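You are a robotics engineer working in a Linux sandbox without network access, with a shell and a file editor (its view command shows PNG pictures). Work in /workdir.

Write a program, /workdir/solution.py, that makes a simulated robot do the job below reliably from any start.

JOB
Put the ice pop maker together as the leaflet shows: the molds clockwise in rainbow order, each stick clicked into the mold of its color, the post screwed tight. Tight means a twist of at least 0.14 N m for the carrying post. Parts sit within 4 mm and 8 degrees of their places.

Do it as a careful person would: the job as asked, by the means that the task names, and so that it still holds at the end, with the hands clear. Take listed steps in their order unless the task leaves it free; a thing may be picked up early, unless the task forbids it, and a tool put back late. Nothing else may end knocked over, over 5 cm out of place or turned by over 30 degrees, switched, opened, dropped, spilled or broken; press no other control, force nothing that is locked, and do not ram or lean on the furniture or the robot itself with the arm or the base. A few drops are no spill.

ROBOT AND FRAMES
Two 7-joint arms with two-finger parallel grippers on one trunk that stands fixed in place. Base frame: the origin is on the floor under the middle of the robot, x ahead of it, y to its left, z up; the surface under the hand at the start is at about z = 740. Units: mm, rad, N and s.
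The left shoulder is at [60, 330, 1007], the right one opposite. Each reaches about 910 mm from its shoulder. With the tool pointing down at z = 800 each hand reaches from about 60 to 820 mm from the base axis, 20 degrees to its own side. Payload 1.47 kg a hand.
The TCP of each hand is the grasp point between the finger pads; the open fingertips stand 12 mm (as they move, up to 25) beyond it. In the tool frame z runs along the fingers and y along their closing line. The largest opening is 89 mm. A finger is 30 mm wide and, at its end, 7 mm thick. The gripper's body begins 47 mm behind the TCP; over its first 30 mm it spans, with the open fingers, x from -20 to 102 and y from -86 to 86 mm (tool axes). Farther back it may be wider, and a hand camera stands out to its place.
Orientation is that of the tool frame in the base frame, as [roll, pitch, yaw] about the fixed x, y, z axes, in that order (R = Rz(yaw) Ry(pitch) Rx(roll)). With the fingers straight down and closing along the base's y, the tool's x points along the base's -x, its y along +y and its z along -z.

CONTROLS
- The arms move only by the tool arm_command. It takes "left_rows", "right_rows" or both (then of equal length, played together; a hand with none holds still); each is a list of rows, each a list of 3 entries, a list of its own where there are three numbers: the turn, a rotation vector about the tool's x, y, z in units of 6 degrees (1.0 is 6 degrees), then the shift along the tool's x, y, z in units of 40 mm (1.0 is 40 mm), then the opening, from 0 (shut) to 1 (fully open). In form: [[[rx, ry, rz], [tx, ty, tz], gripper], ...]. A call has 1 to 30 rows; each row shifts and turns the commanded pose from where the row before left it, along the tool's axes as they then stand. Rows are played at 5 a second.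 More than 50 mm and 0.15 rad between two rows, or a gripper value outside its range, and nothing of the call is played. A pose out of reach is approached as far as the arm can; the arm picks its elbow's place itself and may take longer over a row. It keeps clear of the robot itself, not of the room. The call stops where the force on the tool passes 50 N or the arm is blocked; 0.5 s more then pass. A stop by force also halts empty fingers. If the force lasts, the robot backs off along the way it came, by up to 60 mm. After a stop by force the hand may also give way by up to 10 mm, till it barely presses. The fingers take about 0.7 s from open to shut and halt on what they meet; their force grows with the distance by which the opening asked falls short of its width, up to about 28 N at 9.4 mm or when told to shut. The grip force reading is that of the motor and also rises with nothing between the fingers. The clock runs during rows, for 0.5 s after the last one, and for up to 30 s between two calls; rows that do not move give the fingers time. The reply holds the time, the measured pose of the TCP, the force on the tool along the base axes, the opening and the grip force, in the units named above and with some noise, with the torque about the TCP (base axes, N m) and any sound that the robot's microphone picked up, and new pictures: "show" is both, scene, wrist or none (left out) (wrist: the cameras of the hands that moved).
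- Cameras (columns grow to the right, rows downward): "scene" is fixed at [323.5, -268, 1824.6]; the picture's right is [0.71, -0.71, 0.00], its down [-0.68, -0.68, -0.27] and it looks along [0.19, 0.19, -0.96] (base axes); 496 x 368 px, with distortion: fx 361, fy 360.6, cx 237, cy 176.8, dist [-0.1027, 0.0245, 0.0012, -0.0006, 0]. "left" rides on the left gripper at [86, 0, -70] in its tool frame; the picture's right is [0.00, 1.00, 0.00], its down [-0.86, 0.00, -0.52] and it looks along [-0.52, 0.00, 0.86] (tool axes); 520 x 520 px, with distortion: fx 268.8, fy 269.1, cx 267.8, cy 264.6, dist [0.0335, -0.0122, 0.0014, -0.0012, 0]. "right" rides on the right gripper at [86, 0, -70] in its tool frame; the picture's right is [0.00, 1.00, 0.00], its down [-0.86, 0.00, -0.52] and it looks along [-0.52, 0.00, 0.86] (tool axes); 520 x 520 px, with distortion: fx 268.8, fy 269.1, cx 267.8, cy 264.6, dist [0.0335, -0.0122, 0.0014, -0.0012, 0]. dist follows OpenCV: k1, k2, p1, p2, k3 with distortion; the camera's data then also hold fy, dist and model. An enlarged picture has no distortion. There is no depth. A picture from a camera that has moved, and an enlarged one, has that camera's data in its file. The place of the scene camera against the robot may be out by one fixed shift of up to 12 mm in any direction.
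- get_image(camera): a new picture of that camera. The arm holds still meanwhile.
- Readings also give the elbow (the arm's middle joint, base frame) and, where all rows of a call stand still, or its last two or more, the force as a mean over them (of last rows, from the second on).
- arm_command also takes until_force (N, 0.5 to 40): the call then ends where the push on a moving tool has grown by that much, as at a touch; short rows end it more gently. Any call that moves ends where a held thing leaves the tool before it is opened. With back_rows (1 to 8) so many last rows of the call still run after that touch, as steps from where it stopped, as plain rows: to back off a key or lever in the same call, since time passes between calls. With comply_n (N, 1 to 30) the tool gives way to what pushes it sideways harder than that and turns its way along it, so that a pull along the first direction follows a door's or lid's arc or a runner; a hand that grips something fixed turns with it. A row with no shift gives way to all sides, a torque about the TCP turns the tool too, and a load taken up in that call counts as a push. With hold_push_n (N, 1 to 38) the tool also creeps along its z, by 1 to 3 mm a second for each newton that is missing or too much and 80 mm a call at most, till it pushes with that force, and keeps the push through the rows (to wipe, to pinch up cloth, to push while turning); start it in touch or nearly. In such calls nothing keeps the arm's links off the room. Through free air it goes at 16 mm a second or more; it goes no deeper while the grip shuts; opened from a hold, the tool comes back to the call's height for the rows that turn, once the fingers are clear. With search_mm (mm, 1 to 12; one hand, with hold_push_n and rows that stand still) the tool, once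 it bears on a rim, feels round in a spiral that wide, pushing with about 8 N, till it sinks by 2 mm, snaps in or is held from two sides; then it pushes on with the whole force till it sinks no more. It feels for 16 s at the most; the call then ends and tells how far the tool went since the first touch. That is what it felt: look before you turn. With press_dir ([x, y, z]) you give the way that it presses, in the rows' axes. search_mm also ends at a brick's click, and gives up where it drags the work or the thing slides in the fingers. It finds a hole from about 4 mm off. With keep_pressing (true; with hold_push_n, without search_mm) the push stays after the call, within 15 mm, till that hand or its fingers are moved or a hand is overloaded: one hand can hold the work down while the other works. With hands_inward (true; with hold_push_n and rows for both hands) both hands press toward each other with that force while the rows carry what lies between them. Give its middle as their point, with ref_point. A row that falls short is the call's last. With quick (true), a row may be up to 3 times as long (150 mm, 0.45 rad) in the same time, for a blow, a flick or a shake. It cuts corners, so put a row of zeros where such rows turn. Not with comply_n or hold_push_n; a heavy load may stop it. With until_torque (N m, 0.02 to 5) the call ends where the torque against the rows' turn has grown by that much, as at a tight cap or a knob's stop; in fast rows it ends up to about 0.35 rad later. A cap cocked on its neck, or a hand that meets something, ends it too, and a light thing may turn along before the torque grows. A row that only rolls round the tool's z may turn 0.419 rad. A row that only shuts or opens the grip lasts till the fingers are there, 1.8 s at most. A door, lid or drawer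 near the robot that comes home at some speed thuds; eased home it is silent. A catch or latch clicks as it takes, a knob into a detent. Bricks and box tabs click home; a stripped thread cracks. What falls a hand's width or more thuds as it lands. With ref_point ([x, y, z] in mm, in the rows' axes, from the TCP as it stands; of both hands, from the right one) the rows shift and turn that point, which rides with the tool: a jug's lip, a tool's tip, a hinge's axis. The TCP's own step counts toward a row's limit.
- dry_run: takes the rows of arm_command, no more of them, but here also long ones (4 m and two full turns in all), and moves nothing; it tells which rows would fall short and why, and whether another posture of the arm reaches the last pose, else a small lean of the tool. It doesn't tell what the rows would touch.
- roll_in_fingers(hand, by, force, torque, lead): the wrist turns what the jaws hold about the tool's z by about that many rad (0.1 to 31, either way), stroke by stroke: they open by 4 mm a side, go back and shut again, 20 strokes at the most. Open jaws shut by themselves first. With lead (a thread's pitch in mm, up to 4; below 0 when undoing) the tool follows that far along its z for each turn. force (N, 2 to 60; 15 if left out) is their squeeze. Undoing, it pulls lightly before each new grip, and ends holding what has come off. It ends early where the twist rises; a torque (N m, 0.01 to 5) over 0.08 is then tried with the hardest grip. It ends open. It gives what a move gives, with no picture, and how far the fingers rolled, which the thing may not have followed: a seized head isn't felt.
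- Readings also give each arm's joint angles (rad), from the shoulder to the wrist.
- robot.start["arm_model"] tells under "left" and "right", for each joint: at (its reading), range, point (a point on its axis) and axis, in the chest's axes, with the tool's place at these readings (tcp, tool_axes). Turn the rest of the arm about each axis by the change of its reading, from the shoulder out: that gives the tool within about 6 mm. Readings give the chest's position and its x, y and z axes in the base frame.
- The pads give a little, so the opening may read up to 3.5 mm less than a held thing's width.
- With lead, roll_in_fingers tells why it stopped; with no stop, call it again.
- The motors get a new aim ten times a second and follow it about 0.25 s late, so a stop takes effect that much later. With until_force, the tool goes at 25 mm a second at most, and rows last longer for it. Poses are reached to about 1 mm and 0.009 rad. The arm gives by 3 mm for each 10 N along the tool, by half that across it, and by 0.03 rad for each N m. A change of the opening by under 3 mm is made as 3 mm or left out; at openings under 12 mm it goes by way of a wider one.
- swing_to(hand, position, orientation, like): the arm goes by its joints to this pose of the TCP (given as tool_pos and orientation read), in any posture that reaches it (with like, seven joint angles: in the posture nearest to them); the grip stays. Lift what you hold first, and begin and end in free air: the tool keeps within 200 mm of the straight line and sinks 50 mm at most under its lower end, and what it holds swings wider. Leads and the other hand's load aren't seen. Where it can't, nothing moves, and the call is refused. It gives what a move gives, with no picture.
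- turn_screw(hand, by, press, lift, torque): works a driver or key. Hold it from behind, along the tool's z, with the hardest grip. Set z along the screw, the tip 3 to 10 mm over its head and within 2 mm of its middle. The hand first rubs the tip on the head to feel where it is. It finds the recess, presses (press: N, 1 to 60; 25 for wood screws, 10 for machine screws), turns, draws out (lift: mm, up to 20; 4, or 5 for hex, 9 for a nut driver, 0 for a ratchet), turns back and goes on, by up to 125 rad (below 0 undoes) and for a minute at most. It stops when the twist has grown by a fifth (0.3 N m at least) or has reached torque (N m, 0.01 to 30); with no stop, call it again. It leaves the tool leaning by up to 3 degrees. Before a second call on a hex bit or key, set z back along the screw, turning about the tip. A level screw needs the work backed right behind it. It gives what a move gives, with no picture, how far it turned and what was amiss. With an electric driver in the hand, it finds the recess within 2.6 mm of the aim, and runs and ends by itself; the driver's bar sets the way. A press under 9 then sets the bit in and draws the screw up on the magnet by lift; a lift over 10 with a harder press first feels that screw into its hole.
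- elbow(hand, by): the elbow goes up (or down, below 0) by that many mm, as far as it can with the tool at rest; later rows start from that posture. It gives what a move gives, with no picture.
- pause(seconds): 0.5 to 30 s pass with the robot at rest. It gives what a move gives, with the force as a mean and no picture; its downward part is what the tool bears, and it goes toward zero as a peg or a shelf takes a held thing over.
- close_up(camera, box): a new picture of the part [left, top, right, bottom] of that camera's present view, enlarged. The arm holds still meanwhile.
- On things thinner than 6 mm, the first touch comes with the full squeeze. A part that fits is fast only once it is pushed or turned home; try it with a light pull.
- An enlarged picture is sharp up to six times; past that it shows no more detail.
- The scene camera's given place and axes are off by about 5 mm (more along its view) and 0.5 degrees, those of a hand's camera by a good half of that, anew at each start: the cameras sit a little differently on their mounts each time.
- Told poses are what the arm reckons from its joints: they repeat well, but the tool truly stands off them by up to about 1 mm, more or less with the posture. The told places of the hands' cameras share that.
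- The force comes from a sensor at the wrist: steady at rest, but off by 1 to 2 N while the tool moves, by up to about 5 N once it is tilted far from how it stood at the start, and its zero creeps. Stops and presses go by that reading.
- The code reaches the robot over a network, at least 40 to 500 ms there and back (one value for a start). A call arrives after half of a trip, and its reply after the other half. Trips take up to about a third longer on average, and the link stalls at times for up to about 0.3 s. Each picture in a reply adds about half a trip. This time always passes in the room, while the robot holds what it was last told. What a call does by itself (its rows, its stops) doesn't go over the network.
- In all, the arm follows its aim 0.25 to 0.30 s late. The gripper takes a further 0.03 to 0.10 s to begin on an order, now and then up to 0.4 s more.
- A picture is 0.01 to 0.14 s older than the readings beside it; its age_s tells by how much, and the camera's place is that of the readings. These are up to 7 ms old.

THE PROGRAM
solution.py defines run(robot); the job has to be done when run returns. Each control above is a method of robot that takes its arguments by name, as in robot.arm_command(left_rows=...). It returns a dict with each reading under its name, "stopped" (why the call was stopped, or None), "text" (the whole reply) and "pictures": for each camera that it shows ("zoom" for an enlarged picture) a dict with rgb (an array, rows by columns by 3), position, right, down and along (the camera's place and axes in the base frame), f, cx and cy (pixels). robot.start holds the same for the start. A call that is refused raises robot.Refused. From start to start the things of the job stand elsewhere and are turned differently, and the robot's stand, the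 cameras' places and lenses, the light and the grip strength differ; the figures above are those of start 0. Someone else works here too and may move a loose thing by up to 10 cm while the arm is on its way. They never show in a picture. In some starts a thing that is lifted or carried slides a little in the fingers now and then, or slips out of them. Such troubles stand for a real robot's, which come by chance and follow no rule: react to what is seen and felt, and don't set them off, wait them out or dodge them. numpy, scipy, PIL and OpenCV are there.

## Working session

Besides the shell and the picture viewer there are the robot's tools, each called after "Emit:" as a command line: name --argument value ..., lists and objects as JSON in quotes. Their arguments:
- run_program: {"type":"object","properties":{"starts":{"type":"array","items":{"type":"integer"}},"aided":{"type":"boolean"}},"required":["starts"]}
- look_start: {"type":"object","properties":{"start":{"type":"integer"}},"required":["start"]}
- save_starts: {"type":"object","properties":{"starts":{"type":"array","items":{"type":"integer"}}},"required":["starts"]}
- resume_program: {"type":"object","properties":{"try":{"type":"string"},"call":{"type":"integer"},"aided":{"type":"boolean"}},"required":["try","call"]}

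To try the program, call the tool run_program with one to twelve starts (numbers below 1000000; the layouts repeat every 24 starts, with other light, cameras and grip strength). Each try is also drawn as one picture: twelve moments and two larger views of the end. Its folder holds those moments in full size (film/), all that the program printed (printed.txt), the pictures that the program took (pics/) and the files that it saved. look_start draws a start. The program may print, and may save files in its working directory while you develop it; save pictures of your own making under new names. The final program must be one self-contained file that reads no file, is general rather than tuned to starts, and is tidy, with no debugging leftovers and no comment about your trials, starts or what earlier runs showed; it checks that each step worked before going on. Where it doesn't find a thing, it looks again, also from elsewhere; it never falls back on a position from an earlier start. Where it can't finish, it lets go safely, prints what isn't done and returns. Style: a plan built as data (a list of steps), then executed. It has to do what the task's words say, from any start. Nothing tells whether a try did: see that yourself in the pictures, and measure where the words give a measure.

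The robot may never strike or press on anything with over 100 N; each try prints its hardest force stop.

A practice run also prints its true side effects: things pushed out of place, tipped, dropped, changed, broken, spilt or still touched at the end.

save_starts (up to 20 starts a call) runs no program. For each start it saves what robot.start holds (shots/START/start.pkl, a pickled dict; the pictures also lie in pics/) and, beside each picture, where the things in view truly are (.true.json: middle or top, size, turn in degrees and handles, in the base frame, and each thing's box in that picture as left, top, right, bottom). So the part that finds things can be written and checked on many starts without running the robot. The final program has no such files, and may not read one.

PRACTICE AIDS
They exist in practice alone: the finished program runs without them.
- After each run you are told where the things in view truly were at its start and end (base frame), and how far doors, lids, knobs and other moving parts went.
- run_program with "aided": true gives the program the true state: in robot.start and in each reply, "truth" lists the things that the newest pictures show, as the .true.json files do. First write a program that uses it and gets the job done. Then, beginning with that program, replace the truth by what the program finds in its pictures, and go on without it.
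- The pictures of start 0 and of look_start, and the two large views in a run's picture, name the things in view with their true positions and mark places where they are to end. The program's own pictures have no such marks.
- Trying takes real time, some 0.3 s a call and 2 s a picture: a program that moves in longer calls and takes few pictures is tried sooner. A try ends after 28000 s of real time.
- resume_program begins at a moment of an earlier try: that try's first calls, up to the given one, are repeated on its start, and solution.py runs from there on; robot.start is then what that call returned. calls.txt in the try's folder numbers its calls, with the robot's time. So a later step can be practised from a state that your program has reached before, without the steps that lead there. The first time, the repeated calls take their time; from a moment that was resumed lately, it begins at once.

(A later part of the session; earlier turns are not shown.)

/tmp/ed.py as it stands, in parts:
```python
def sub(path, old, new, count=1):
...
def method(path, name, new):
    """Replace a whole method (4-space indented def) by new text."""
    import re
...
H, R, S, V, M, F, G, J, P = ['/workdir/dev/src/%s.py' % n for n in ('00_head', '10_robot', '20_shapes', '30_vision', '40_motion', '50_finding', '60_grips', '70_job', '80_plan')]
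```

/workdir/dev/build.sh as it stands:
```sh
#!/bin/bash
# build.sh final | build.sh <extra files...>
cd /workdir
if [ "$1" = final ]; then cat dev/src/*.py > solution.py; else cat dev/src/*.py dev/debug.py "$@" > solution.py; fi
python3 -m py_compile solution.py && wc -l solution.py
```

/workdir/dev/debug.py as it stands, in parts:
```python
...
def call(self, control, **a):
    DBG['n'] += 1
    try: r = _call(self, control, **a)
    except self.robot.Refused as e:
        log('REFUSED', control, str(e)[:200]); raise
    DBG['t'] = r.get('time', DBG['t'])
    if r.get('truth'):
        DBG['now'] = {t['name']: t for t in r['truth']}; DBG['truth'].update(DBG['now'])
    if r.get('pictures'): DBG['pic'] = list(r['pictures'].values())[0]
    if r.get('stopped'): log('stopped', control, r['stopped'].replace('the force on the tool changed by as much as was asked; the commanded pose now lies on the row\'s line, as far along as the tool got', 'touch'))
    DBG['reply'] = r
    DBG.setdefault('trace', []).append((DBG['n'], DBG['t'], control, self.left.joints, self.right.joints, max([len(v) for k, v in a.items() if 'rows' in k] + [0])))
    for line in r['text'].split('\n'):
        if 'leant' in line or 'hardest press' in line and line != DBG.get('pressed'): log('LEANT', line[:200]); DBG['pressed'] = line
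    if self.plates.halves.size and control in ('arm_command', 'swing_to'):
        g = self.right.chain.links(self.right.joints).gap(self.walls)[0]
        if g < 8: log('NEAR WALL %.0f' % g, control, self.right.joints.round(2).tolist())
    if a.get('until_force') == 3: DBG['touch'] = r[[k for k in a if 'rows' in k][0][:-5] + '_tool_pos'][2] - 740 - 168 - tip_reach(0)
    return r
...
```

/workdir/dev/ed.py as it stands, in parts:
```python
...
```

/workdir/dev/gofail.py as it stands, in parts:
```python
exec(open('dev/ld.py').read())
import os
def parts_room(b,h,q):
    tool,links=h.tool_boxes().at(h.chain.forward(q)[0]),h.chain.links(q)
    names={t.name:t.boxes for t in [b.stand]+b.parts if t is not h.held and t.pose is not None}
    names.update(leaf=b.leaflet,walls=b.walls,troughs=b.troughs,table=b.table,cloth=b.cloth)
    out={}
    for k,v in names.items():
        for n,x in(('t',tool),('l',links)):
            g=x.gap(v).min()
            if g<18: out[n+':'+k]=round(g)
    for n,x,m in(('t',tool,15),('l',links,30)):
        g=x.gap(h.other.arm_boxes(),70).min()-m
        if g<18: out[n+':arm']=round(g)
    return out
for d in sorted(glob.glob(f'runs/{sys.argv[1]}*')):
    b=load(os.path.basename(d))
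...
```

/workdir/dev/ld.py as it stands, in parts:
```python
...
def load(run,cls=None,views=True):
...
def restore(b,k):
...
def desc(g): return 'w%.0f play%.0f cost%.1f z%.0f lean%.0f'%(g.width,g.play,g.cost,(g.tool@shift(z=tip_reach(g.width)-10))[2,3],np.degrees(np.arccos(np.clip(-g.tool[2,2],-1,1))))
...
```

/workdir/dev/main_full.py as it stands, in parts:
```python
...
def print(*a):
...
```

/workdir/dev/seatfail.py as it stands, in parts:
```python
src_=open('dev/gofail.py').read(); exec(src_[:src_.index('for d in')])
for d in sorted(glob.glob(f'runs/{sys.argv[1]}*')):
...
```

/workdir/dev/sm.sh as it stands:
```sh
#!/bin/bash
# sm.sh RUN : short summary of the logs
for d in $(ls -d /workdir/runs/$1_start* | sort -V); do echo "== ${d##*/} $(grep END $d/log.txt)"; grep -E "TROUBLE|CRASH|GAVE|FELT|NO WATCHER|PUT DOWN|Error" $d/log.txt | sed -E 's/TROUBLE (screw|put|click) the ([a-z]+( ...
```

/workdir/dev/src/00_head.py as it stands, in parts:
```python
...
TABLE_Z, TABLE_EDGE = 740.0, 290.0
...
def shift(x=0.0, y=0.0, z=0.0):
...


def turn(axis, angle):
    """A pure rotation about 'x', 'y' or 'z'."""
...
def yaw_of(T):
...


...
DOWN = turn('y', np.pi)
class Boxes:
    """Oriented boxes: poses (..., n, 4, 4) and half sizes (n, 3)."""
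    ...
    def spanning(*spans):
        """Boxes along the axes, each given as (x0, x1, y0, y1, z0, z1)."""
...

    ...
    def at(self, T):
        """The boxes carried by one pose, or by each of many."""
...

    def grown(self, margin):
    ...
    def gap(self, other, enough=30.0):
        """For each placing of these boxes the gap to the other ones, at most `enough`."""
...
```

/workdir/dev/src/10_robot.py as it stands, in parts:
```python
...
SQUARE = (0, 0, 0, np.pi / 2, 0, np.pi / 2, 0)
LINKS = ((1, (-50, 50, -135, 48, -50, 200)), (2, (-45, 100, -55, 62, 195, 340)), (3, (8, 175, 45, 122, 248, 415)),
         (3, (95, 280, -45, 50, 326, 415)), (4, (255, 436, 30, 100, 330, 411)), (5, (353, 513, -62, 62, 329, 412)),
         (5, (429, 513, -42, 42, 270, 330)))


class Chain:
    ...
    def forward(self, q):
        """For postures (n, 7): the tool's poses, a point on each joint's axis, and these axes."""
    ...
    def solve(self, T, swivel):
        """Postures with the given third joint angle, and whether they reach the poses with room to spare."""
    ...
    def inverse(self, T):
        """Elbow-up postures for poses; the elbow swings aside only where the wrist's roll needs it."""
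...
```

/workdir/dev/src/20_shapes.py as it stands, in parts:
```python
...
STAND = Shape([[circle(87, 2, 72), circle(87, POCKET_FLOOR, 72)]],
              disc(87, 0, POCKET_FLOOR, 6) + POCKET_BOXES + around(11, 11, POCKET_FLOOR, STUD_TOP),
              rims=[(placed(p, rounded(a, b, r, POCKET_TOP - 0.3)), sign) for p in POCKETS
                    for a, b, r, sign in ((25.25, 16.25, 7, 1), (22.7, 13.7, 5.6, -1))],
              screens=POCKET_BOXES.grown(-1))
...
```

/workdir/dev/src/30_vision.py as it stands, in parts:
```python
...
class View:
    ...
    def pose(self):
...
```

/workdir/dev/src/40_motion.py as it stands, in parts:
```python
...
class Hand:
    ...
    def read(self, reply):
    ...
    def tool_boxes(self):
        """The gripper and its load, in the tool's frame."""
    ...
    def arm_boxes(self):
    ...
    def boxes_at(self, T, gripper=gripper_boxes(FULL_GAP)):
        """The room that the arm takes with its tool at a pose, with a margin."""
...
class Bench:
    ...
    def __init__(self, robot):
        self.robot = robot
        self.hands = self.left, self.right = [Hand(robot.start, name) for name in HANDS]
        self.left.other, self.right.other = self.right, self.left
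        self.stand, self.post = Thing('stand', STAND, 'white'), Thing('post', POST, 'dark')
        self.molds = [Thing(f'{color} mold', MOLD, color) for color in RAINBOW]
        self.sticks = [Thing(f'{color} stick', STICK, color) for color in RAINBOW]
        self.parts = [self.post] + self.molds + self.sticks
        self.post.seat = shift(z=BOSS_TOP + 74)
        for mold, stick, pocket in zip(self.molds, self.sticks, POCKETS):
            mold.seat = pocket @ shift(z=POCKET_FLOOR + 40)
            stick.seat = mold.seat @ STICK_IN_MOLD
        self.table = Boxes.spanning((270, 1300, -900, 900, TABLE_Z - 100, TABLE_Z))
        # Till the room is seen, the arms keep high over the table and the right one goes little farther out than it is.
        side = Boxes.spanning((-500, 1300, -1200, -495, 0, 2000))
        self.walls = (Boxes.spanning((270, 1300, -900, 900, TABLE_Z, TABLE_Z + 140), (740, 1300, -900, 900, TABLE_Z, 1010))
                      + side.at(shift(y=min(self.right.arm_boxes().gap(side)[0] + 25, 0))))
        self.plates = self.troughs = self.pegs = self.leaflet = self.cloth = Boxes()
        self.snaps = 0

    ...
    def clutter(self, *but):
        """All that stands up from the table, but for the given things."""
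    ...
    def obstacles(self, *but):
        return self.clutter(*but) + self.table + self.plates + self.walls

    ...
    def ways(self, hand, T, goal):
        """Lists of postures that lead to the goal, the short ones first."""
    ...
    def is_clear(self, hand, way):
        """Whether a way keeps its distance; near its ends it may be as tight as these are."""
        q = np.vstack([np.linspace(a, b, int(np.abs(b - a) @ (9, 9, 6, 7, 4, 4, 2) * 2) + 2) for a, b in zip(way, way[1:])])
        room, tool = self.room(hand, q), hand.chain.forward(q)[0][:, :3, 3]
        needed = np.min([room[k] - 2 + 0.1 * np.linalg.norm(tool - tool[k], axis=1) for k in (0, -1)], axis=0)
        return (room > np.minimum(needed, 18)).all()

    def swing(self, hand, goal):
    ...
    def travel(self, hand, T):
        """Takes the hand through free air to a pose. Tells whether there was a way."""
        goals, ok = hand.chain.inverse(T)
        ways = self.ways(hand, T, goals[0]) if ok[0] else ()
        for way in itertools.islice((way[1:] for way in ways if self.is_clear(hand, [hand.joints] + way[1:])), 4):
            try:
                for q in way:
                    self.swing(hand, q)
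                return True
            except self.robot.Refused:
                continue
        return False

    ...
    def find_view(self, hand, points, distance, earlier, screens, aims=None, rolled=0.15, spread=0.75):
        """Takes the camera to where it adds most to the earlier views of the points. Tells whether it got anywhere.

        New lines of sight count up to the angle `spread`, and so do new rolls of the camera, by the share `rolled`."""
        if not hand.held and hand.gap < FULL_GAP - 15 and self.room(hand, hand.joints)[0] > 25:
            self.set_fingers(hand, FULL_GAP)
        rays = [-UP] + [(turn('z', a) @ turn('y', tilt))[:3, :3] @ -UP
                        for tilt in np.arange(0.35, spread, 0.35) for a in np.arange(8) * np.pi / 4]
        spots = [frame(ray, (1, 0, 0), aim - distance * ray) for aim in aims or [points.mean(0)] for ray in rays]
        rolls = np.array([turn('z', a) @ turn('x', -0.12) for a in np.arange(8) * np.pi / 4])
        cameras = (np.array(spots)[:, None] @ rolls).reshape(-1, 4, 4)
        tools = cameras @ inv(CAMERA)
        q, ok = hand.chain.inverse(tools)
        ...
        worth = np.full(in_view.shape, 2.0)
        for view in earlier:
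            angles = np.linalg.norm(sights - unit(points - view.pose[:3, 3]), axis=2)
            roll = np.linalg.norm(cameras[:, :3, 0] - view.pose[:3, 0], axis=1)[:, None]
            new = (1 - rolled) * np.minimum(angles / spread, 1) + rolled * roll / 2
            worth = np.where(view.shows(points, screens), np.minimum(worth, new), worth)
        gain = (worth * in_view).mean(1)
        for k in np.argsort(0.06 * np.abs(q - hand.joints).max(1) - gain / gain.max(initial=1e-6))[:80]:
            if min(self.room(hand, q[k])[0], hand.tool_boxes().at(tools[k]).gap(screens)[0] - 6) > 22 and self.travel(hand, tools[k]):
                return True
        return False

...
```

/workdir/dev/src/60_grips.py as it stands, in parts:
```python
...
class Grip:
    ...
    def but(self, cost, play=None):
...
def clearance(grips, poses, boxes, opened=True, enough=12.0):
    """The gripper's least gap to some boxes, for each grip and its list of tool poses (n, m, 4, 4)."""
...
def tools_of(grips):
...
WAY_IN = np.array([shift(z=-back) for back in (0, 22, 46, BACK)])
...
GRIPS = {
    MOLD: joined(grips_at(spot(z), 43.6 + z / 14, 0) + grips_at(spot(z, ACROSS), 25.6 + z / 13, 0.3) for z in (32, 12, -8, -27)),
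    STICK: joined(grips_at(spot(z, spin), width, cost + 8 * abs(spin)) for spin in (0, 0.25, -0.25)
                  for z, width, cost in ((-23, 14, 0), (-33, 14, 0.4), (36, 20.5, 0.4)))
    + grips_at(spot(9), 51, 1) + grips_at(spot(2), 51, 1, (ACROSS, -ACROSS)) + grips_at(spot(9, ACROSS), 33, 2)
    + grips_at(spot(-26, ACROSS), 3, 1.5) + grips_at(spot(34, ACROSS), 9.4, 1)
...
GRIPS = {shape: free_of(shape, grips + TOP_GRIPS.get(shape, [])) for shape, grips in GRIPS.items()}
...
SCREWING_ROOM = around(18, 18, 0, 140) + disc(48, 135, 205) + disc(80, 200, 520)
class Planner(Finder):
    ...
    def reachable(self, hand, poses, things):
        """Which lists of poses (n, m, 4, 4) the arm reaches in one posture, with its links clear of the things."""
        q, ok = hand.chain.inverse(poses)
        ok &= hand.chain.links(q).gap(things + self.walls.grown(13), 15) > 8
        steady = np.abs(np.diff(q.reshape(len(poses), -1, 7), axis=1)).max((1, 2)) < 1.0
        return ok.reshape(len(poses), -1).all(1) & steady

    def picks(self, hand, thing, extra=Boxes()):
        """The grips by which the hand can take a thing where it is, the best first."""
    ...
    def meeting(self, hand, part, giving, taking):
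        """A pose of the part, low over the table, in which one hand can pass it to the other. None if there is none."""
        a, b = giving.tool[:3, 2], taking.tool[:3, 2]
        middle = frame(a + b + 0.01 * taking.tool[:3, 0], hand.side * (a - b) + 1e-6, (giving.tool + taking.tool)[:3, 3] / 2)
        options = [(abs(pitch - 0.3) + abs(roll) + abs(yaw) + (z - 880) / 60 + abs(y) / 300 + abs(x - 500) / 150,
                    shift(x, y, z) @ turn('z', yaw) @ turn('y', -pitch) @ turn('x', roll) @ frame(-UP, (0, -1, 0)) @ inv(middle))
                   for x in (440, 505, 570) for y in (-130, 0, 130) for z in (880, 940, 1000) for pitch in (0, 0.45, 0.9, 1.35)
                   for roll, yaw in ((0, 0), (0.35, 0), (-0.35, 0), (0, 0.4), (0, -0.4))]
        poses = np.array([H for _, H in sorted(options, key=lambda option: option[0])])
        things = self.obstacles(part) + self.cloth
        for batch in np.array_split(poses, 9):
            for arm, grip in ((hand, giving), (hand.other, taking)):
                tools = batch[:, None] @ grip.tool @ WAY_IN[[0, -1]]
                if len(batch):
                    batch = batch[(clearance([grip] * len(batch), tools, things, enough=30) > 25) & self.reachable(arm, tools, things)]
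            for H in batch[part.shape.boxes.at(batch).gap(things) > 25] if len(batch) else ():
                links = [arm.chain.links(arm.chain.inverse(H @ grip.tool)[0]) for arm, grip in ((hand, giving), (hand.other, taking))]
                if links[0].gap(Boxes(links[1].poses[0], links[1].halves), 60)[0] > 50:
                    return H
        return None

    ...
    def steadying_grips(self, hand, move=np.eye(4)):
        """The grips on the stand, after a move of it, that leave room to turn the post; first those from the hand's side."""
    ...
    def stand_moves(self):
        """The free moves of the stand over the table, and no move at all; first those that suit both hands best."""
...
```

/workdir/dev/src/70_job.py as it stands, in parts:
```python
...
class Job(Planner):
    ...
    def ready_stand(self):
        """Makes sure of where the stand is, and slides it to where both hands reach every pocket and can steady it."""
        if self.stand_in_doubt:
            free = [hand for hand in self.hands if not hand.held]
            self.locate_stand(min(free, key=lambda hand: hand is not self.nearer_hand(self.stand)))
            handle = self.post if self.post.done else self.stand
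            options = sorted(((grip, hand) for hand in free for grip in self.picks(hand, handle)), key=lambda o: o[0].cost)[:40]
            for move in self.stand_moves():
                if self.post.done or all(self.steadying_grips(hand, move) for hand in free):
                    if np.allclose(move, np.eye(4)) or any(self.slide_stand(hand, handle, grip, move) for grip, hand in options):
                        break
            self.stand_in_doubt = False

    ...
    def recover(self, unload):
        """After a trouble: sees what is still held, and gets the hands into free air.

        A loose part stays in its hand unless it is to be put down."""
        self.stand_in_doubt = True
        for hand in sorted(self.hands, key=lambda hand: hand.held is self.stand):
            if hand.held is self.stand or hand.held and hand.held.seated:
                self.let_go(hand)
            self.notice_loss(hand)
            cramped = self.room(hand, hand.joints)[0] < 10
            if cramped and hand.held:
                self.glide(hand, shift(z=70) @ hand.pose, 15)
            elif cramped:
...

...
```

```bash
cd /workdir && cat > dev/e1.py <<'EOF'
exec(open('dev/ed.py').read())
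sub(M, """        # Till the room is seen, the arms keep high over the table and the right one goes little farther out than it is.
        side = Boxes.spanning((-500, 1300, -1200, -495, 0, 2000))
        self.walls = (Boxes.spanning((270, 1300, -900, 900, TABLE_Z, TABLE_Z + 140), (740, 1300, -900, 900, TABLE_Z, 1010))
                      + side.at(shift(y=min(self.right.arm_boxes().gap(side)[0] + 25, 0))))
""", """        # Till the room is seen, the arms keep high over the table and close in on the right.
        self.walls = Boxes.spanning((270, 1300, -900, 900, TABLE_Z, TABLE_Z + 140), (740, 1300, -900, 900, TABLE_Z, 1010),
                                    (-500, 1300, -1500, -495, 0, 2000))
""")
sub(R, """LINKS = ((1, (-50, 50, -135, 48, -50, 200)), (2, (-45, 100, -55, 62, 195, 340)), (3, (8, 175, 45, 122, 248, 415)),
         (3, (95, 280, -45, 50, 326, 415)), (4, (255, 436, 30, 100, 330, 411)), (5, (353, 513, -62, 62, 329, 412)),
         (5, (429, 513, -42, 42, 270, 330)))
""", """LINKS = ((1, (-50, 50, -135, 48, -50, 200)), (2, (-45, 100, -55, 62, 195, 340)), (3, (10, 115, 45, 122, 250, 350)),
         (3, (70, 178, 45, 122, 300, 413)), (3, (95, 280, -45, 50, 326, 415)), (4, (255, 436, 30, 100, 330, 411)),
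         (5, (353, 513, -62, 62, 329, 412)), (5, (429, 513, -42, 42, 270, 330)))
""")
method(M, 'room', '''
    def gaps(self, hand, q):
        """For postures of an arm, its gaps to the walls and to all else; the other arm counts as nearer than it is."""
        tool, links = hand.tool_boxes().at(hand.chain.forward(q)[0]), hand.chain.links(q)
        things, arm = self.obstacles(hand.held), hand.other.arm_boxes()
        others = [tool.gap(things), links.gap(things), tool.gap(arm, 45) - 15, links.gap(arm, 60) - 30]
        return np.array([(tool + links).gap(self.walls), np.min(others, axis=0)])

    def room(self, hand, q):
        return self.gaps(hand, q).min()
''')
sub(M, "return self.clutter(*but) + self.table + self.plates + self.walls", "return self.clutter(*but) + self.table + self.plates + self.cloth")
sub(M, """        room, tool = self.room(hand, q), hand.chain.forward(q)[0][:, :3, 3]
        needed = np.min([room[k] - 2 + 0.1 * np.linalg.norm(tool - tool[k], axis=1) for k in (0, -1)], axis=0)
        return (room > np.minimum(needed, 18)).all()
""", """        gaps, tool = self.gaps(hand, q), hand.chain.forward(q)[0][:, :3, 3]
        needed = np.min([gaps[:, [k]] - 2 + 0.1 * np.linalg.norm(tool - tool[k], axis=1) for k in (0, -1)], axis=0)
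        return (gaps > np.minimum(needed, 18)).all()
""")
sub(M, "self.room(hand, hand.joints)[0] > 25", "self.room(hand, hand.joints) > 25")
sub(M, "self.room(hand, q[k])[0],", "self.room(hand, q[k]),")
sub(J, "self.room(hand, hand.joints)[0] < 10", "self.room(hand, hand.joints) < 10")
sub(G, "things = self.obstacles(part) + self.cloth", "things = self.obstacles(part) + self.walls")
EOF
python3 dev/e1.py; grep -n "obstacles(\|\.room(" dev/src/*; python3 dev/t8.py | head -3
```

```text
dev/src/40_motion.py:103:    def obstacles(self, *but):
dev/src/40_motion.py:112:        things, arm = self.obstacles(hand.held), hand.other.arm_boxes()
dev/src/40_motion.py:232:        if not hand.held and hand.gap < FULL_GAP - 15 and self.room(hand, hand.joints) > 25:
dev/src/40_motion.py:257:            if min(self.room(hand, q[k]), hand.tool_boxes().at(tools[k]).gap(screens)[0] - 6) > 22 and self.travel(hand, tools[k]):
dev/src/60_grips.py:162:        things = self.obstacles(part) + self.walls
dev/src/70_job.py:348:            cramped = self.room(hand, hand.joints) < 10
0 [(0, 0), 0] -90.0; 1 [(0, 0), 0] -171.0; 2 [(0, 0), 0] -100.0; 3 [(0, 0), 0] -56.0; 4 [(0, 0), 0] -160.0; 5 [(0, 0), 0] -31.0; 6 [(0, 0), 0] -140.0; 7 [(20, 0), 20] -43.0; 8 [(0, 0), 0] -98.0; 9 [(0, 0), 0] -147.0; 10 [(0, 0), 0] -91.0; 11 [(2, 0), 2] 26.0; 12 [(0, 0), 0] -32.0; 13 [(0, 0), 0] 4.0; 14 [(0, 0), 0] -137.0; 15 [(0, 0), 0] -41.0; 16 [(0, 0), 0] -1.0; 17 [(0, 0), 0] -150.0; 18 [(0, 0), 0] 2.0; 19 [(0, 0), 0] 30.0; 20 [(10, 0), 10] -19.0; 21 [(22, 0), 22] -35.0; 22 [(0, 0), 0] -50.0; 23 [(0, 0), 0] -134.0; 24 [(0, 0), 0] -86.0; 25 [(0, 0), 0] -141.0; 26 [(0, 0), 0] -159.0; 27 [(14, 0), 14] -52.0; 
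019_start16 67 [(62, 11, 0), (129, 11, 0), (135, 20, 0), (150, 11, 0)]
019_start19 83 [(37, 12, 0), (38, 12, 0), (39, 15, 93), (102, 13, 0), (130, 2, 5), (133, -8, 0), (148, 20, 0), (151, 8, 0), (153, 8, 0), (177, -10, 0)]
```

```bash
cd /workdir && sed -i 's/g = self.right.chain.links(self.right.joints).gap(self.walls)\[0\]/g = self.right.chain.links(self.right.joints).gap(self.walls)[0]/' dev/debug.py && sed -i 's/TROUBLE|CRASH|GAVE|FELT|NO WATCHER|PUT DOWN|Error/TROUBLE|CRASH|GAVE|FELT|NO WATCHER|PUT DOWN|Error|LEANT|NEAR WALL|blocked/' dev/sm.sh && dev/build.sh dev/main_full.py
```

```text
2009 solution.py
```

Emit:
run_program --starts '[16,19,20,22]' --aided true

```text
start 16: the program ran to its end; ended at 927 s after 523 calls; force stops 0; side effects: none; picture: runs/024_start16/film.png
truly, at the start (base frame, mm): ice pop stand middle [519.0, 91.0, 757.0], turned 83.0 degrees; red mold middle [657.0, 415.0, 789.0], turned -16.0 degrees; orange mold middle [588.0, 462.0, 789.0], turned -24.0 degrees; yellow mold middle [501.0, 358.0, 789.0], turned -170.0 degrees; green mold middle [686.0, 264.0, 789.0], turned -102.0 degrees; blue mold middle [647.0, 350.0, 789.0], turned 137.0 degrees; red stick middle [440.0, -105.0, 757.0], turned 166.0 degrees; orange stick middle [688.0, -112.0, 765.0], turned -32.0 degrees; yellow stick middle [461.0, -207.0, 757.0], turned 98.0 degrees; green stick middle [586.0, -242.0, 765.0], turned -153.0 degrees; blue stick middle [582.0, -142.0, 765.0], turned 14.0 degrees; carrying post middle [701.0, 466.0, 754.0], turned -76.0 degrees; mold board middle [588.0, 357.0, 750.0], turned -90.0 degrees; stick board middle [588.0, -153.0, 774.0], turned -90.0 degrees
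truly, at the end (base frame, mm): ice pop stand middle [490.0, 75.0, 757.0], turned 103.0 degrees; red mold middle [530.0, 120.0, 788.0], turned 139.0 degrees; orange mold middle [544.0, 53.0, 788.0], turned 67.0 degrees; yellow mold middle [485.0, 16.0, 788.0], turned 175.0 degrees; green mold middle [433.0, 62.0, 788.0], turned 103.0 degrees; blue mold middle [460.0, 127.0, 788.0], turned -149.0 degrees; red stick middle [530.0, 120.0, 823.0], turned 139.0 degrees; orange stick middle [544.0, 53.0, 823.0], turned 67.0 degrees; yellow stick middle [485.0, 16.0, 823.0], turned -6.0 degrees; green stick middle [433.0, 62.0, 823.0], turned -78.0 degrees; blue stick middle [460.0, 127.0, 823.0], turned -151.0 degrees; carrying post middle [490.0, 75.0, 834.0], turned 22.0 degrees; mold board middle [588.0, 357.0, 750.0], turned -90.0 degrees; stick board middle [588.0, -153.0, 774.0], turned -90.0 degrees

start 19: the program ran to its end; ended at 1033 s after 552 calls; force stops 0; side effects: none; picture: runs/024_start19/film.png
truly, at the start (base frame, mm): ice pop stand middle [658.0, 106.0, 757.0], turned 66.0 degrees; red mold middle [716.0, 328.0, 789.0], turned 27.0 degrees; orange mold middle [617.0, 382.0, 789.0], turned -112.0 degrees; yellow mold middle [579.0, 325.0, 789.0], turned -175.0 degrees; green mold middle [655.0, 268.0, 789.0], turned -107.0 degrees; blue mold middle [797.0, 419.0, 760.0], turned 98.0 degrees; red stick middle [522.0, -214.0, 765.0], turned -135.0 degrees; orange stick middle [641.0, -185.0, 765.0], turned -15.0 degrees; yellow stick middle [506.0, -142.0, 757.0], turned -102.0 degrees; green stick middle [626.0, -80.0, 765.0], turned -14.0 degrees; blue stick middle [732.0, -247.0, 766.0], turned 169.0 degrees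; carrying post middle [693.0, 512.0, 754.0], turned 89.0 degrees; stick board middle [633.0, -181.0, 774.0], turned -87.0 degrees; mold board middle [638.0, 357.0, 750.0], turned -90.0 degrees
truly, at the end (base frame, mm): ice pop stand middle [511.0, 76.0, 757.0], turned 46.0 degrees; red mold middle [570.0, 68.0, 788.0], turned 82.0 degrees; orange mold middle [521.0, 19.0, 788.0], turned 10.0 degrees; yellow mold middle [460.0, 48.0, 788.0], turned 118.0 degrees; green mold middle [469.0, 118.0, 788.0], turned 46.0 degrees; blue mold middle [538.0, 130.0, 788.0], turned -26.0 degrees; red stick middle [570.0, 68.0, 823.0], turned 83.0 degrees; orange stick middle [521.0, 19.0, 823.0], turned 10.0 degrees; yellow stick middle [460.0, 48.0, 823.0], turned -63.0 degrees; green stick middle [469.0, 118.0, 823.0], turned -135.0 degrees; blue stick middle [538.0, 130.0, 823.0], turned 154.0 degrees; carrying post middle [511.0, 76.0, 834.0], turned 29.0 degrees; mold board middle [638.0, 357.0, 750.0], turned -90.0 degrees; stick board middle [633.0, -181.0, 774.0], turned -87.0 degrees

start 20: the program ran to its end; ended at 1331 s after 592 calls; force stops 0; side effects: none; picture: runs/024_start20/film.png
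truly, at the start (base frame, mm): ice pop stand middle [566.0, 69.0, 757.0], turned 101.0 degrees; red mold middle [792.0, 398.0, 762.0], turned 104.0 degrees; orange mold middle [636.0, 211.0, 789.0], turned -46.0 degrees; yellow mold middle [619.0, 368.0, 789.0], turned 135.0 degrees; green mold middle [776.0, 134.0, 761.0], turned 123.0 degrees; blue mold middle [472.0, 340.0, 752.0], turned 97.0 degrees; red stick middle [496.0, -166.0, 757.0], turned 3.0 degrees; orange stick middle [635.0, -101.0, 765.0], turned 154.0 degrees; yellow stick middle [543.0, -248.0, 765.0], turned 173.0 degrees; green stick middle [736.0, -307.0, 766.0], turned -27.0 degrees; blue stick middle [665.0, -312.0, 765.0], turned -109.0 degrees; carrying post middle [530.0, 270.0, 759.0], turned 91.0 degrees; mold board middle [638.0, 307.0, 750.0], turned -90.0 degrees; stick board middle [638.0, -203.0, 774.0], turned -90.0 degrees
truly, at the end (base frame, mm): ice pop stand middle [509.0, 55.0, 757.0], turned 81.0 degrees; red mold middle [551.0, 12.0, 788.0], turned 44.0 degrees; orange mold middle [484.0, 3.0, 788.0], turned -27.0 degrees; yellow mold middle [452.0, 64.0, 788.0], turned -99.0 degrees; green mold middle [501.0, 113.0, 788.0], turned -171.0 degrees; blue mold middle [562.0, 81.0, 788.0], turned -63.0 degrees; red stick middle [551.0, 12.0, 823.0], turned 44.0 degrees; orange stick middle [484.0, 3.0, 823.0], turned -27.0 degrees; yellow stick middle [452.0, 64.0, 823.0], turned -100.0 degrees; green stick middle [501.0, 113.0, 823.0], turned -170.0 degrees; blue stick middle [562.0, 81.0, 823.0], turned 117.0 degrees; carrying post middle [509.0, 55.0, 834.0], turned -143.0 degrees; mold board middle [638.0, 307.0, 750.0], turned -90.0 degrees; stick board middle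 [638.0, -203.0, 774.0], turned -90.0 degrees

start 22: the program ran to its end; ended at 1403 s after 635 calls; force stops 0; side effects: none; picture: runs/024_start22/film.png
truly, at the start (base frame, mm): ice pop stand middle [585.0, 34.0, 757.0], turned 173.0 degrees; red mold middle [846.0, 358.0, 753.0], turned -90.0 degrees; orange mold middle [667.0, 200.0, 789.0], turned -79.0 degrees; yellow mold middle [581.0, 489.0, 752.0], turned -160.0 degrees; green mold middle [740.0, 131.0, 752.0], turned 173.0 degrees; blue mold middle [600.0, 372.0, 789.0], turned 87.0 degrees; red stick middle [572.0, -228.0, 766.0], turned -21.0 degrees; orange stick middle [808.0, -154.0, 765.0], turned 157.0 degrees; yellow stick middle [638.0, -203.0, 803.0], turned -90.0 degrees; green stick middle [720.0, -347.0, 761.0], turned -90.0 degrees; blue stick middle [800.0, -237.0, 766.0], turned 154.0 degrees; carrying post middle [635.0, 255.0, 758.0], turned -106.0 degrees; stick board middle [688.0, -203.0, 774.0], turned -90.0 degrees
truly, at the end (base frame, mm): ice pop stand middle [492.0, 33.0, 757.0], turned -167.0 degrees; red mold middle [551.0, 27.0, 788.0], turned -95.0 degrees; orange mold middle [505.0, -25.0, 788.0], turned 13.0 degrees; yellow mold middle [441.0, 4.0, 788.0], turned -59.0 degrees; green mold middle [448.0, 72.0, 788.0], turned 49.0 degrees; blue mold middle [516.0, 88.0, 788.0], turned -23.0 degrees; red stick middle [551.0, 27.0, 823.0], turned 85.0 degrees; orange stick middle [505.0, -25.0, 823.0], turned 13.0 degrees; yellow stick middle [441.0, 4.0, 823.0], turned 121.0 degrees; green stick middle [448.0, 72.0, 823.0], turned -131.0 degrees; blue stick middle [516.0, 88.0, 823.0], turned 157.0 degrees; carrying post middle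 [492.0, 33.0, 834.0], turned 26.0 degrees; mold board middle [688.0, 307.0, 750.0], turned -90.0 degrees; stick board middle [688.0, -203.0, 774.0], turned -90.0 degrees
```

```bash
cd /workdir && dev/sm.sh 024 170; grep -c "heard: snap" runs/024*/log.txt; grep -h "post down\|stopped roll" runs/024*/log.txt | cut -c1-120
```

```text
== 024_start16 [ 926 #523] END 11 cpu 131 MB 302
== 024_start19 [1033 #552] END 11 cpu 141 MB 296
== 024_start20 [1330 #592] END 11 cpu 146 MB 300
[ 407 #138] NEAR WALL 3 swing_to [-0.28, 0.21, -0.01, 2.14, 1.05, 1.44, 0.75]
[ 409 #139] NEAR WALL 3 arm_command [-0.28, 0.21, -0.01, 2.14, 1.05, 1.44, 0.75]
[ 602 #232] NEAR WALL -1 swing_to [-0.27, 0.12, -0.09, 2.35, 1.05, 1.49, -0.94]
[ 604 #233] NEAR WALL -1 arm_command [-0.27, 0.12, -0.09, 2.35, 1.05, 1.49, -0.94]
[ 692 #277] NEAR WALL 4 swing_to [-0.26, 0.08, -0.08, 2.37, 1.04, 1.46, 0.65]
[ 694 #278] NEAR WALL 3 arm_command [-0.26, 0.08, -0.08, 2.36, 1.04, 1.45, 0.65]
[ 770 #315] red stick: the red stick is not where it was
[1043 #452] NEAR WALL -6 arm_command [1.04, -0.42, -0.69, 2.65, 1.33, 0.54, -2.6]
[1046 #453] NEAR WALL -6 arm_command [1.04, -0.42, -0.69, 2.65, 1.33, 0.54, -2.6]
== 024_start22 [1403 #635] END 11 cpu 160 MB 301
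[ 212 #85] post: the stand cannot be held
[ 221 #90] post: the stand cannot be held
[ 224 #91] PUT DOWN post
[ 532 #200] red mold: SLIP
[ 724 #299] yellow mold: the yellow mold is not where it was
[ 768 #318] NEAR WALL 3 swing_to [-0.27, 0.24, -0.02, 2.15, 1.08, 1.45, 0.71]
[ 770 #319] NEAR WALL 3 arm_command [-0.27, 0.25, -0.02, 2.14, 1.07, 1.45, 0.72]
[ 852 #359] NEAR WALL 3 swing_to [-0.28, 0.24, -0.02, 2.15, 1.07, 1.45, 0.72]
[ 854 #360] NEAR WALL 3 arm_command [-0.28, 0.24, -0.02, 2.15, 1.07, 1.45, 0.72]
runs/024_start16/log.txt:5
runs/024_start19/log.txt:5
runs/024_start20/log.txt:5
runs/024_start22/log.txt:5
[ 314 #118] stopped roll_in_fingers the twist at the wrist rose to the torque asked for
[ 321 #123] post down True 0.5 err [-0.4  0.3 -0.3] tilt 0/0
[ 332 #119] stopped roll_in_fingers the twist at the wrist rose to the torque asked for
[ 340 #124] post down True 0.7 err [-0.4 -0.5 -0.5] tilt 0/0
[ 360 #114] stopped roll_in_fingers the twist at the wrist rose to the torque asked for
[ 371 #119] post down True 0.0 err [-1.5 -0.2 -0.7] tilt 0/0
[ 486 #176] stopped roll_in_fingers the twist at the wrist rose to the torque asked for
[ 496 #181] post down True -0.6 err [-0.7  0.8 -0.8] tilt 0/0
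```

```bash
cd /workdir && sed -n 8,32p runs/024_start22/log.txt | cut -c1-150; cat > dev/t8.py <<'EOF'
exec(open('dev/ld.py').read())
src=open('dev/gofail.py').read(); exec(src[src.index('def parts_room'):src.index('for d in')])
np.set_printoptions(precision=2)
b=load('024_start20'); h=b.right
for n,t,c,l,r,rows in b.d['trace']:
    if 441<n<456:
        T=h.chain.forward(r)[0]; print(n,c,rows,r,h.chain.links(r).gap(b.walls,99).round(),T[0,:3,3].round(),h.chain.solve(T,-0.8)[0][0],h.chain.links(h.chain.solve(T,-0.8)[0]).gap(b.walls,99).round())
# drift of J3 over rows
for run in ('024_start20','024_start19'):
    b=load(run); tr=b.d['trace']
    D=[(round(x[k][2],2),round(y[k][2]-x[k][2],2),y[5]) for x,y in zip(tr,tr[1:]) for k in (3,4) if y[2]=='arm_command' and abs(y[k][2]-x[k][2])>0.06]
    print(np.array(D).tolist())
b=load('024_start22'); restore(b,0); print(b.stand.pose[:3,3],b.left.held,b.right.held)
for h in b.hands:
    G=b.steadying_grips(h); print(h.name,len(G))
    for g in G[:8]:
        T=b.stand.pose@g.tool@WAY_IN[-1]; print('  ',desc(g),T[:3,2],T[:3,3],parts_room(b,h,h.chain.inverse(T)[0]))
EOF
python3 dev/t8.py
```

```text
[ 122 #43] located post err [-0.9  0.  -0.6] tilt 92/92 ['18:0.69', '19:0.73']
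[ 125 #45] stand True [20] [-0.  -0.5 -0. ] [-0.  0.  0.] err [-0.9  0.3  0. ] tilt 0/0
[ 125 #45] hold left w50 play7 cost0.2 z27 lean0 [-0.  0. -1.]
[ 156 #58] stand True [23] [-0.5  0.2 -0. ] [-0.  -0.  -0.1] err [-0.4  0.7  0. ] tilt 0/0
[ 156 #58] slid left stand w50 play7 cost0.2 z27 lean0 [ 66.5 -72.1  -0. ] [ 0. -0. -0.]
[ 156 #58] pick post left w14 play7 cost6.2 z22 lean90 tilt 5
[ 172 #65] pass left w32 play6 cost0.3 z60 lean0 [588.3  26.7 842.7]
[ 184 #71] grip left [26, 27] gap 13.7 score  0.69 moved [-0.4 -0.3 -0. ] [-0.1  0.2  0.2] err [ 0.6 -1.  -0.2] tilt 51/51
[ 199 #79] grip right [28, 29] gap 31.5 score  0.72 moved [ 0.4  0.3 -0.1] [ 0.2 -0.1 -0. ] err [ 0.4 -1.  -0.9] tilt 51/51
[ 203 #81] REFUSED swing_to it found no way there; nothing moved
[ 212 #85] stand True [30] [0.3 0.2 0. ] [0. 0. 0.] err [-0.4  0.3  0. ] tilt 0/0
[ 212 #85] TROUBLE screw the post tight: the stand cannot be held
[ 218 #88] stand True [31] [ 0.2 -0.4  0. ] [0. 0. 0.] err [-0.8  0.4  0. ] tilt 0/0
[ 221 #90] stand True [32] [-0.2  0.1  0. ] [ 0.  0. -0.] err [-0.6  0.4  0. ] tilt 0/0
[ 221 #90] TROUBLE screw the post tight: the stand cannot be held
[ 224 #91] PUT DOWN post
[ 255 #105] located post err [ 0.1 -0.5 -0.6] tilt 88/87 ['35:0.51', '37:0.84']
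[ 262 #108] stand True [38] [-0.   0.1  0. ] [0. 0. 0.] err [-0.5  0.4  0. ] tilt 0/0
[ 262 #108] hold left w50 play7 cost0.2 z27 lean0 [ 0.  0. -1.]
[ 286 #121] stand True [41] [ 0.2 -0.4  0. ] [ 0.  -0.  -0.2] err [-0.1  0.7  0. ] tilt 0/0
[ 286 #121] slid left stand w50 play7 cost0.2 z27 lean0 [-0.4  0.2  0. ] [-0.  -0.  19.9]
[ 286 #121] pick post right w14 play7 cost1.0 z22 lean90 tilt 4
[ 306 #129] pass right w32 play6 cost0.3 z60 lean0 [505.  -39.9 851.3]
[ 314 #134] grip right [44, 45] gap 13.7 score  0.70 moved [ 0.  -0.1 -0.2] [-0.5  0.3  0. ] err [-0.  -0.7  0.5] tilt 64/65
[ 328 #142] grip left [46, 47] gap 31.9 score  0.68 moved [-0.2 -0.7 -0.2] [ 0.6 -0.1  0.2] err [ 0.8 -0.4 -0.6] tilt 65/65
442 arm_command 5 [ 0.04  0.06 -0.01  2.41  0.73  0.48 -2.09] [93.] [ 533. -285.  857.] [ 0.82  0.08 -0.8   2.4   0.81  0.52 -2.15] [97.]
443 swing_to 0 [ 1.19 -0.13 -0.73  2.52  1.69  0.61 -2.83] [67.] [446. -37. 925.] [ 1.27 -0.14 -0.8   2.52  1.69  0.6  -2.83] [63.]
444 swing_to 0 [ 1.19 -0.13 -0.73  2.52  1.69  0.61 -2.83] [66.] [446. -38. 925.] [ 1.27 -0.14 -0.8   2.52  1.69  0.6  -2.83] [63.]
445 arm_command 2 [ 1.19 -0.13 -0.73  2.52  1.69  0.61 -2.83] [67.] [447. -38. 925.] [ 1.27 -0.14 -0.8   2.52  1.69  0.6  -2.83] [64.]
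446 close_up 0 [ 1.19 -0.13 -0.73  2.52  1.69  0.61 -2.83] [67.] [447. -38. 925.] [ 1.27 -0.14 -0.8   2.52  1.69  0.6  -2.83] [64.]
447 close_up 0 [ 1.19 -0.13 -0.73  2.52  1.69  0.61 -2.83] [67.] [447. -38. 925.] [ 1.27 -0.14 -0.8   2.52  1.69  0.6  -2.83] [64.]
448 arm_command 4 [ 1.19 -0.13 -0.73  2.52  1.69  0.61 -2.83] [67.] [447. -38. 925.] [ 1.27 -0.14 -0.8   2.52  1.69  0.6  -2.83] [64.]
449 arm_command 12 [ 1.19 -0.13 -0.73  2.52  1.69  0.61 -2.83] [66.] [447. -38. 926.] [ 1.27 -0.14 -0.8   2.52  1.69  0.6  -2.83] [63.]
450 arm_command 2 [ 1.19 -0.13 -0.73  2.52  1.69  0.61 -2.83] [67.] [446. -37. 925.] [ 1.27 -0.14 -0.8   2.52  1.69  0.6  -2.83] [64.]
451 arm_command 2 [ 1.19 -0.13 -0.73  2.52  1.69  0.61 -2.82] [66.] [446. -37. 926.] [ 1.27 -0.14 -0.8   2.52  1.68  0.6  -2.83] [62.]
452 arm_command 4 [ 1.04 -0.42 -0.69  2.65  1.33  0.54 -2.6 ] [-6.] [429. -94. 963.] [ 1.17 -0.48 -0.8   2.66  1.27  0.47 -2.57] [-24.]
453 arm_command 3 [ 1.04 -0.42 -0.69  2.65  1.33  0.54 -2.6 ] [-6.] [429. -94. 962.] [ 1.17 -0.48 -0.8   2.66  1.27  0.47 -2.57] [-24.]
454 close_up 0 [ 1.04 -0.42 -0.69  2.65  1.33  0.54 -2.6 ] [-6.] [429. -94. 962.] [ 1.17 -0.48 -0.8   2.66  1.27  0.47 -2.57] [-24.]
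455 close_up 0 [ 1.04 -0.42 -0.69  2.65  1.33  0.54 -2.6 ] [-6.] [429. -94. 962.] [ 1.17 -0.48 -0.8   2.66  1.27  0.47 -2.57] [-24.]
[[0.01, 0.08, 8.0], [0.05, 0.08, 12.0], [-0.02, 0.08, 12.0], [-0.18, 0.34, 21.0], [-0.1, 0.33, 22.0], [-0.09, 0.33, 21.0], [-0.08, 0.33, 22.0], [-0.07, 0.33, 21.0], [-0.06, 0.33, 21.0], [-0.06, 0.33, 22.0], [-0.05, 0.33, 22.0], [0.06, -0.07, 4.0], [0.02, 0.08, 12.0], [-0.05, 0.09, 12.0], [-0.05, 0.09, 12.0], [0.07, 0.07, 12.0], [-0.02, -0.09, 4.0], [0.09, 0.07, 12.0], [-0.04, -0.09, 4.0], [-0.03, 0.09, 12.0], [0.06, -0.07, 5.0], [0.05, 0.1, 12.0], [-0.01, -0.09, 4.0], [0.1, -0.07, 4.0], [0.01, -0.07, 4.0], [0.05, 0.1, 12.0], [0.04, -0.1, 4.0]]
[[-0.01, 0.08, 16.0], [-0.07, 0.11, 4.0], [0.04, 0.08, 12.0], [-0.24, 0.35, 22.0], [-0.22, 0.35, 22.0], [-0.21, 0.34, 22.0], [-0.2, 0.34, 21.0], [-0.19, 0.34, 21.0], [-0.18, 0.35, 22.0], [-0.17, 0.34, 21.0], [-0.17, 0.34, 22.0], [0.06, -0.07, 4.0], [0.02, 0.08, 12.0], [0.05, -0.07, 4.0], [0.07, -0.09, 4.0], [0.06, 0.07, 12.0], [-0.0, -0.06, 4.0], [-0.04, -0.08, 4.0], [0.13, -0.09, 19.0], [0.04, 0.07, 12.0], [-0.0, 0.08, 12.0], [0.02, -0.07, 4.0], [0.04, 0.06, 12.0], [-0.04, -0.06, 4.0]]
[490.61   4.35 740.  ] None <__main__.Thing object at 0x7fc758b399d0>
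left 0
right 2
   w50 play7 cost3.1 z27 lean30 [ 0.06  0.49 -0.87] [477.92 -97.88 838.63] {'t:stand': -29, 't:table': -38}
   w50 play4 cost5.1 z27 lean30 [ 0.06  0.49 -0.87] [477.92 -97.88 838.63] {'t:stand': -29, 't:table': -38}
```

```bash
cd /workdir && cat > dev/t8.py <<'EOF'
exec(open('dev/ld.py').read())
np.set_printoptions(precision=2)
b=load('024_start22'); restore(b,0); p=b.stand; print(p.pose[:3,3],np.degrees(yaw_of(p.pose)))
for h in b.hands:
    there=p.pose
    screwing=h.other.boxes_at(shift(*there[:2, 3], TABLE_Z + 185) @ turn('z', np.pi) @ DOWN, Boxes())
    gs=[g.but(0,3.5) for g in GRIPS[STAND]]; T=p.pose@tools_of(gs)
    tilt=np.arccos(-T[:,0,2,2]); 
    names={t.name:t.boxes for t in b.parts if t.pose is not None and t is not b.post}; names.update(leaf=b.leaflet,troughs=b.troughs,room=SCREWING_ROOM.at(there),screw=screwing,rest=h.other.boxes_at(h.other.rest))
    gaps={k:clearance(gs,T@WAY_IN,v) for k,v in names.items()}; fl=clearance(gs,T,b.table+b.plates,False)
    q,ok=h.chain.inverse(np.hstack([T,T@WAY_IN[-1]])); L=h.chain.links(q)
    lg={k:L.gap(v).reshape(-1,2).min(1) for k,v in names.items()}; ok=ok.reshape(-1,2)
    print(h.name,len(gs))
    for i in range(len(gs)):
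        if gaps['room'][i]>1 and fl[i]>0.3 and round(np.degrees(tilt[i]))%12==0 and ok[i].all():
            print('  tilt%.0f'%np.degrees(tilt[i]),T[i,0,:3,2],ok[i]*1,{k:round(v[i]) for k,v in gaps.items() if v[i]<2},{k:round(v[i]) for k,v in lg.items() if v[i]<9})
EOF
python3 dev/t8.py
```

```text
[490.61   4.35 740.  ] -115.07953187176233
left 130
  tilt36 [ 0.07  0.58 -0.81] [1 1] {'rest': -3} {'room': -47, 'screw': -80, 'rest': -79}
  tilt48 [ 0.73  0.14 -0.67] [1 1] {} {'screw': -8}
  tilt36 [ 0.57  0.11 -0.81] [1 1] {} {'room': -10, 'screw': -23}
  tilt48 [-0.5  -0.54 -0.67] [1 1] {'orange mold': -23} {}
  tilt36 [-0.4  -0.43 -0.81] [1 1] {'orange mold': 1} {}
right 130
  tilt36 [-0.53  0.25 -0.81] [1 1] {} {'room': 3, 'screw': -2}
  tilt48 [ 0.09  0.73 -0.67] [1 1] {} {}
  tilt36 [ 0.07  0.58 -0.81] [1 1] {} {}
  tilt48 [ 0.36 -0.65 -0.67] [1 1] {} {'screw': -28, 'rest': -27}
  tilt36 [ 0.28 -0.51 -0.81] [1 1] {} {'room': -15, 'screw': -69, 'rest': -41}
```

```bash
cd /workdir && cat > dev/e1.py <<'EOF'
exec(open('dev/ed.py').read())
method(G, 'steadying_grips', '''
    def steadying_grips(self, hand, move=np.eye(4), margin=0.0):
        """The grips on the stand, after a move of it, that leave room to turn the post; first those from the hand's side."""
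        here = self.stand.pose
        self.stand.pose = there = move @ here
        screwing = hand.other.boxes_at(shift(*there[:2, 3], TABLE_Z + 185) @ turn('z', np.pi) @ DOWN, Boxes())
        grips = self.picks(hand, self.stand, (SCREWING_ROOM.at(there) + screwing + self.clutter(self.stand)).grown(margin))
        self.stand.pose = here
        return sorted(grips, key=lambda grip: grip.cost + 3 * max(hand.side * (there @ grip.tool)[1, 2], 0))
''')
sub(J, "all(self.steadying_grips(hand, move) for hand in free)", "all(self.steadying_grips(hand, move, 4) for hand in free)")
sub(G, """        ok &= hand.chain.links(q).gap(things + self.walls.grown(13), 15) > 8
""", """        links = hand.chain.links(q)
        ok &= (links.gap(things, 15) > 8) & (links.gap(self.walls, 110) > 20 + 100 * np.abs(q[:, 2]))
""")
sub(G, '''        """Which lists of poses (n, m, 4, 4) the arm reaches in one posture, with its links clear of the things."""''',
'''        """Which lists of poses (n, m, 4, 4) the arm reaches in one posture, with its links clear of the things.

        An elbow that is swung aside moves much with the tool, so it has to keep farther from the walls."""''')
sub(M, """        ways = self.ways(hand, T, goals[0]) if ok[0] else ()
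""", """        ways = self.ways(hand, T, goals[0]) if ok[0] and hand.chain.links(goals).gap(self.walls)[0] > 15 else ()
""")
EOF
python3 dev/e1.py; cat > dev/ev6.py <<'EOF'
__name__='x'; exec(open('dev/ev.py').read()); __name__='__main__'
from multiprocessing import Pool
def job(run):
    b=load(run); at(b,19); t=time.process_time(); out=[]
    if b.stand.pose is None: return run,'-'
    for k,move in enumerate(b.stand_moves()):
        n=[b.steadying_grips(h,move,4) for h in b.hands]
        if all(n): return run,k,(move@b.stand.pose)[:2,3].round(),[(len(x),round(x[0].cost,1)) for x in n],'%.0fs'%(time.process_time()-t)
    return run,'NONE'
runs={}
for d in sorted(glob.glob('runs/01[3-9]*/data.pkl')+glob.glob('runs/024*/data.pkl')): runs[d.split('start')[1]]=d.split('/')[1]
with Pool(2) as P:
    for r in P.map(job,list(runs.values())): print(*r)
EOF
python3 dev/ev6.py
```

```text
013_start0 5 [530.  -7.] [(2, np.float64(1.3)), (6, np.float64(1.3))] 2s
015_start1 1 [550. -16.] [(4, np.float64(1.3)), (2, np.float64(5.4))] 1s
013_start2 NONE
013_start23 13 [510. -43.] [(4, np.float64(6.3)), (4, np.float64(1.3))] 5s
013_start3 0 [506.   6.] [(2, np.float64(8.3)), (8, np.float64(1.3))] 1s
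016_start5 0 [530.  48.] [(2, np.float64(6.3)), (4, np.float64(1.3))] 1s
015_start4 12 [470. -86.] [(2, np.float64(7.0)), (2, np.float64(7.5))] 5s
016_start10 0 [530.  25.] [(2, np.float64(6.1)), (2, np.float64(4.2))] 1s
016_start11 5 [510.  53.] [(2, np.float64(1.7)), (4, np.float64(4.1))] 2s
016_start12 0 [510.  45.] [(4, np.float64(1.3)), (4, np.float64(1.3))] 0s
016_start6 NONE
016_start7 26 [530.  16.] [(2, np.float64(7.3)), (2, np.float64(4.3))] 9s
018_start8 1 [450. -99.] [(4, np.float64(1.3)), (4, np.float64(1.7))] 1s
016_start9 0 [ 470. -101.] [(6, np.float64(1.3)), (4, np.float64(1.3))] 1s
018_start13 1 [510. -27.] [(4, np.float64(1.3)), (6, np.float64(1.3))] 1s
019_start14 0 [550. -14.] [(2, np.float64(3.7)), (6, np.float64(1.3))] 1s
019_start15 5 [490.  62.] [(6, np.float64(1.3)), (2, np.float64(4.7))] 2s
024_start16 5 [470. 106.] [(2, np.float64(1.7)), (2, np.float64(7.3))] 2s
019_start17 1 [490. -84.] [(4, np.float64(1.3)), (2, np.float64(1.3))] 1s
019_start18 7 [530. -26.] [(2, np.float64(1.3)), (6, np.float64(1.3))] 3s
024_start19 7 [510.  61.] [(2, np.float64(6.2)), (2, np.float64(8.0))] 3s
024_start20 14 [490.  84.] [(2, np.float64(6.6)), (2, np.float64(7.4))] 6s
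019_start21 6 [570.  -2.] [(4, np.float64(1.3)), (2, np.float64(5.3))] 3s
024_start22 11 [530.  34.] [(4, np.float64(1.3)), (2, np.float64(5.2))] 5s
```

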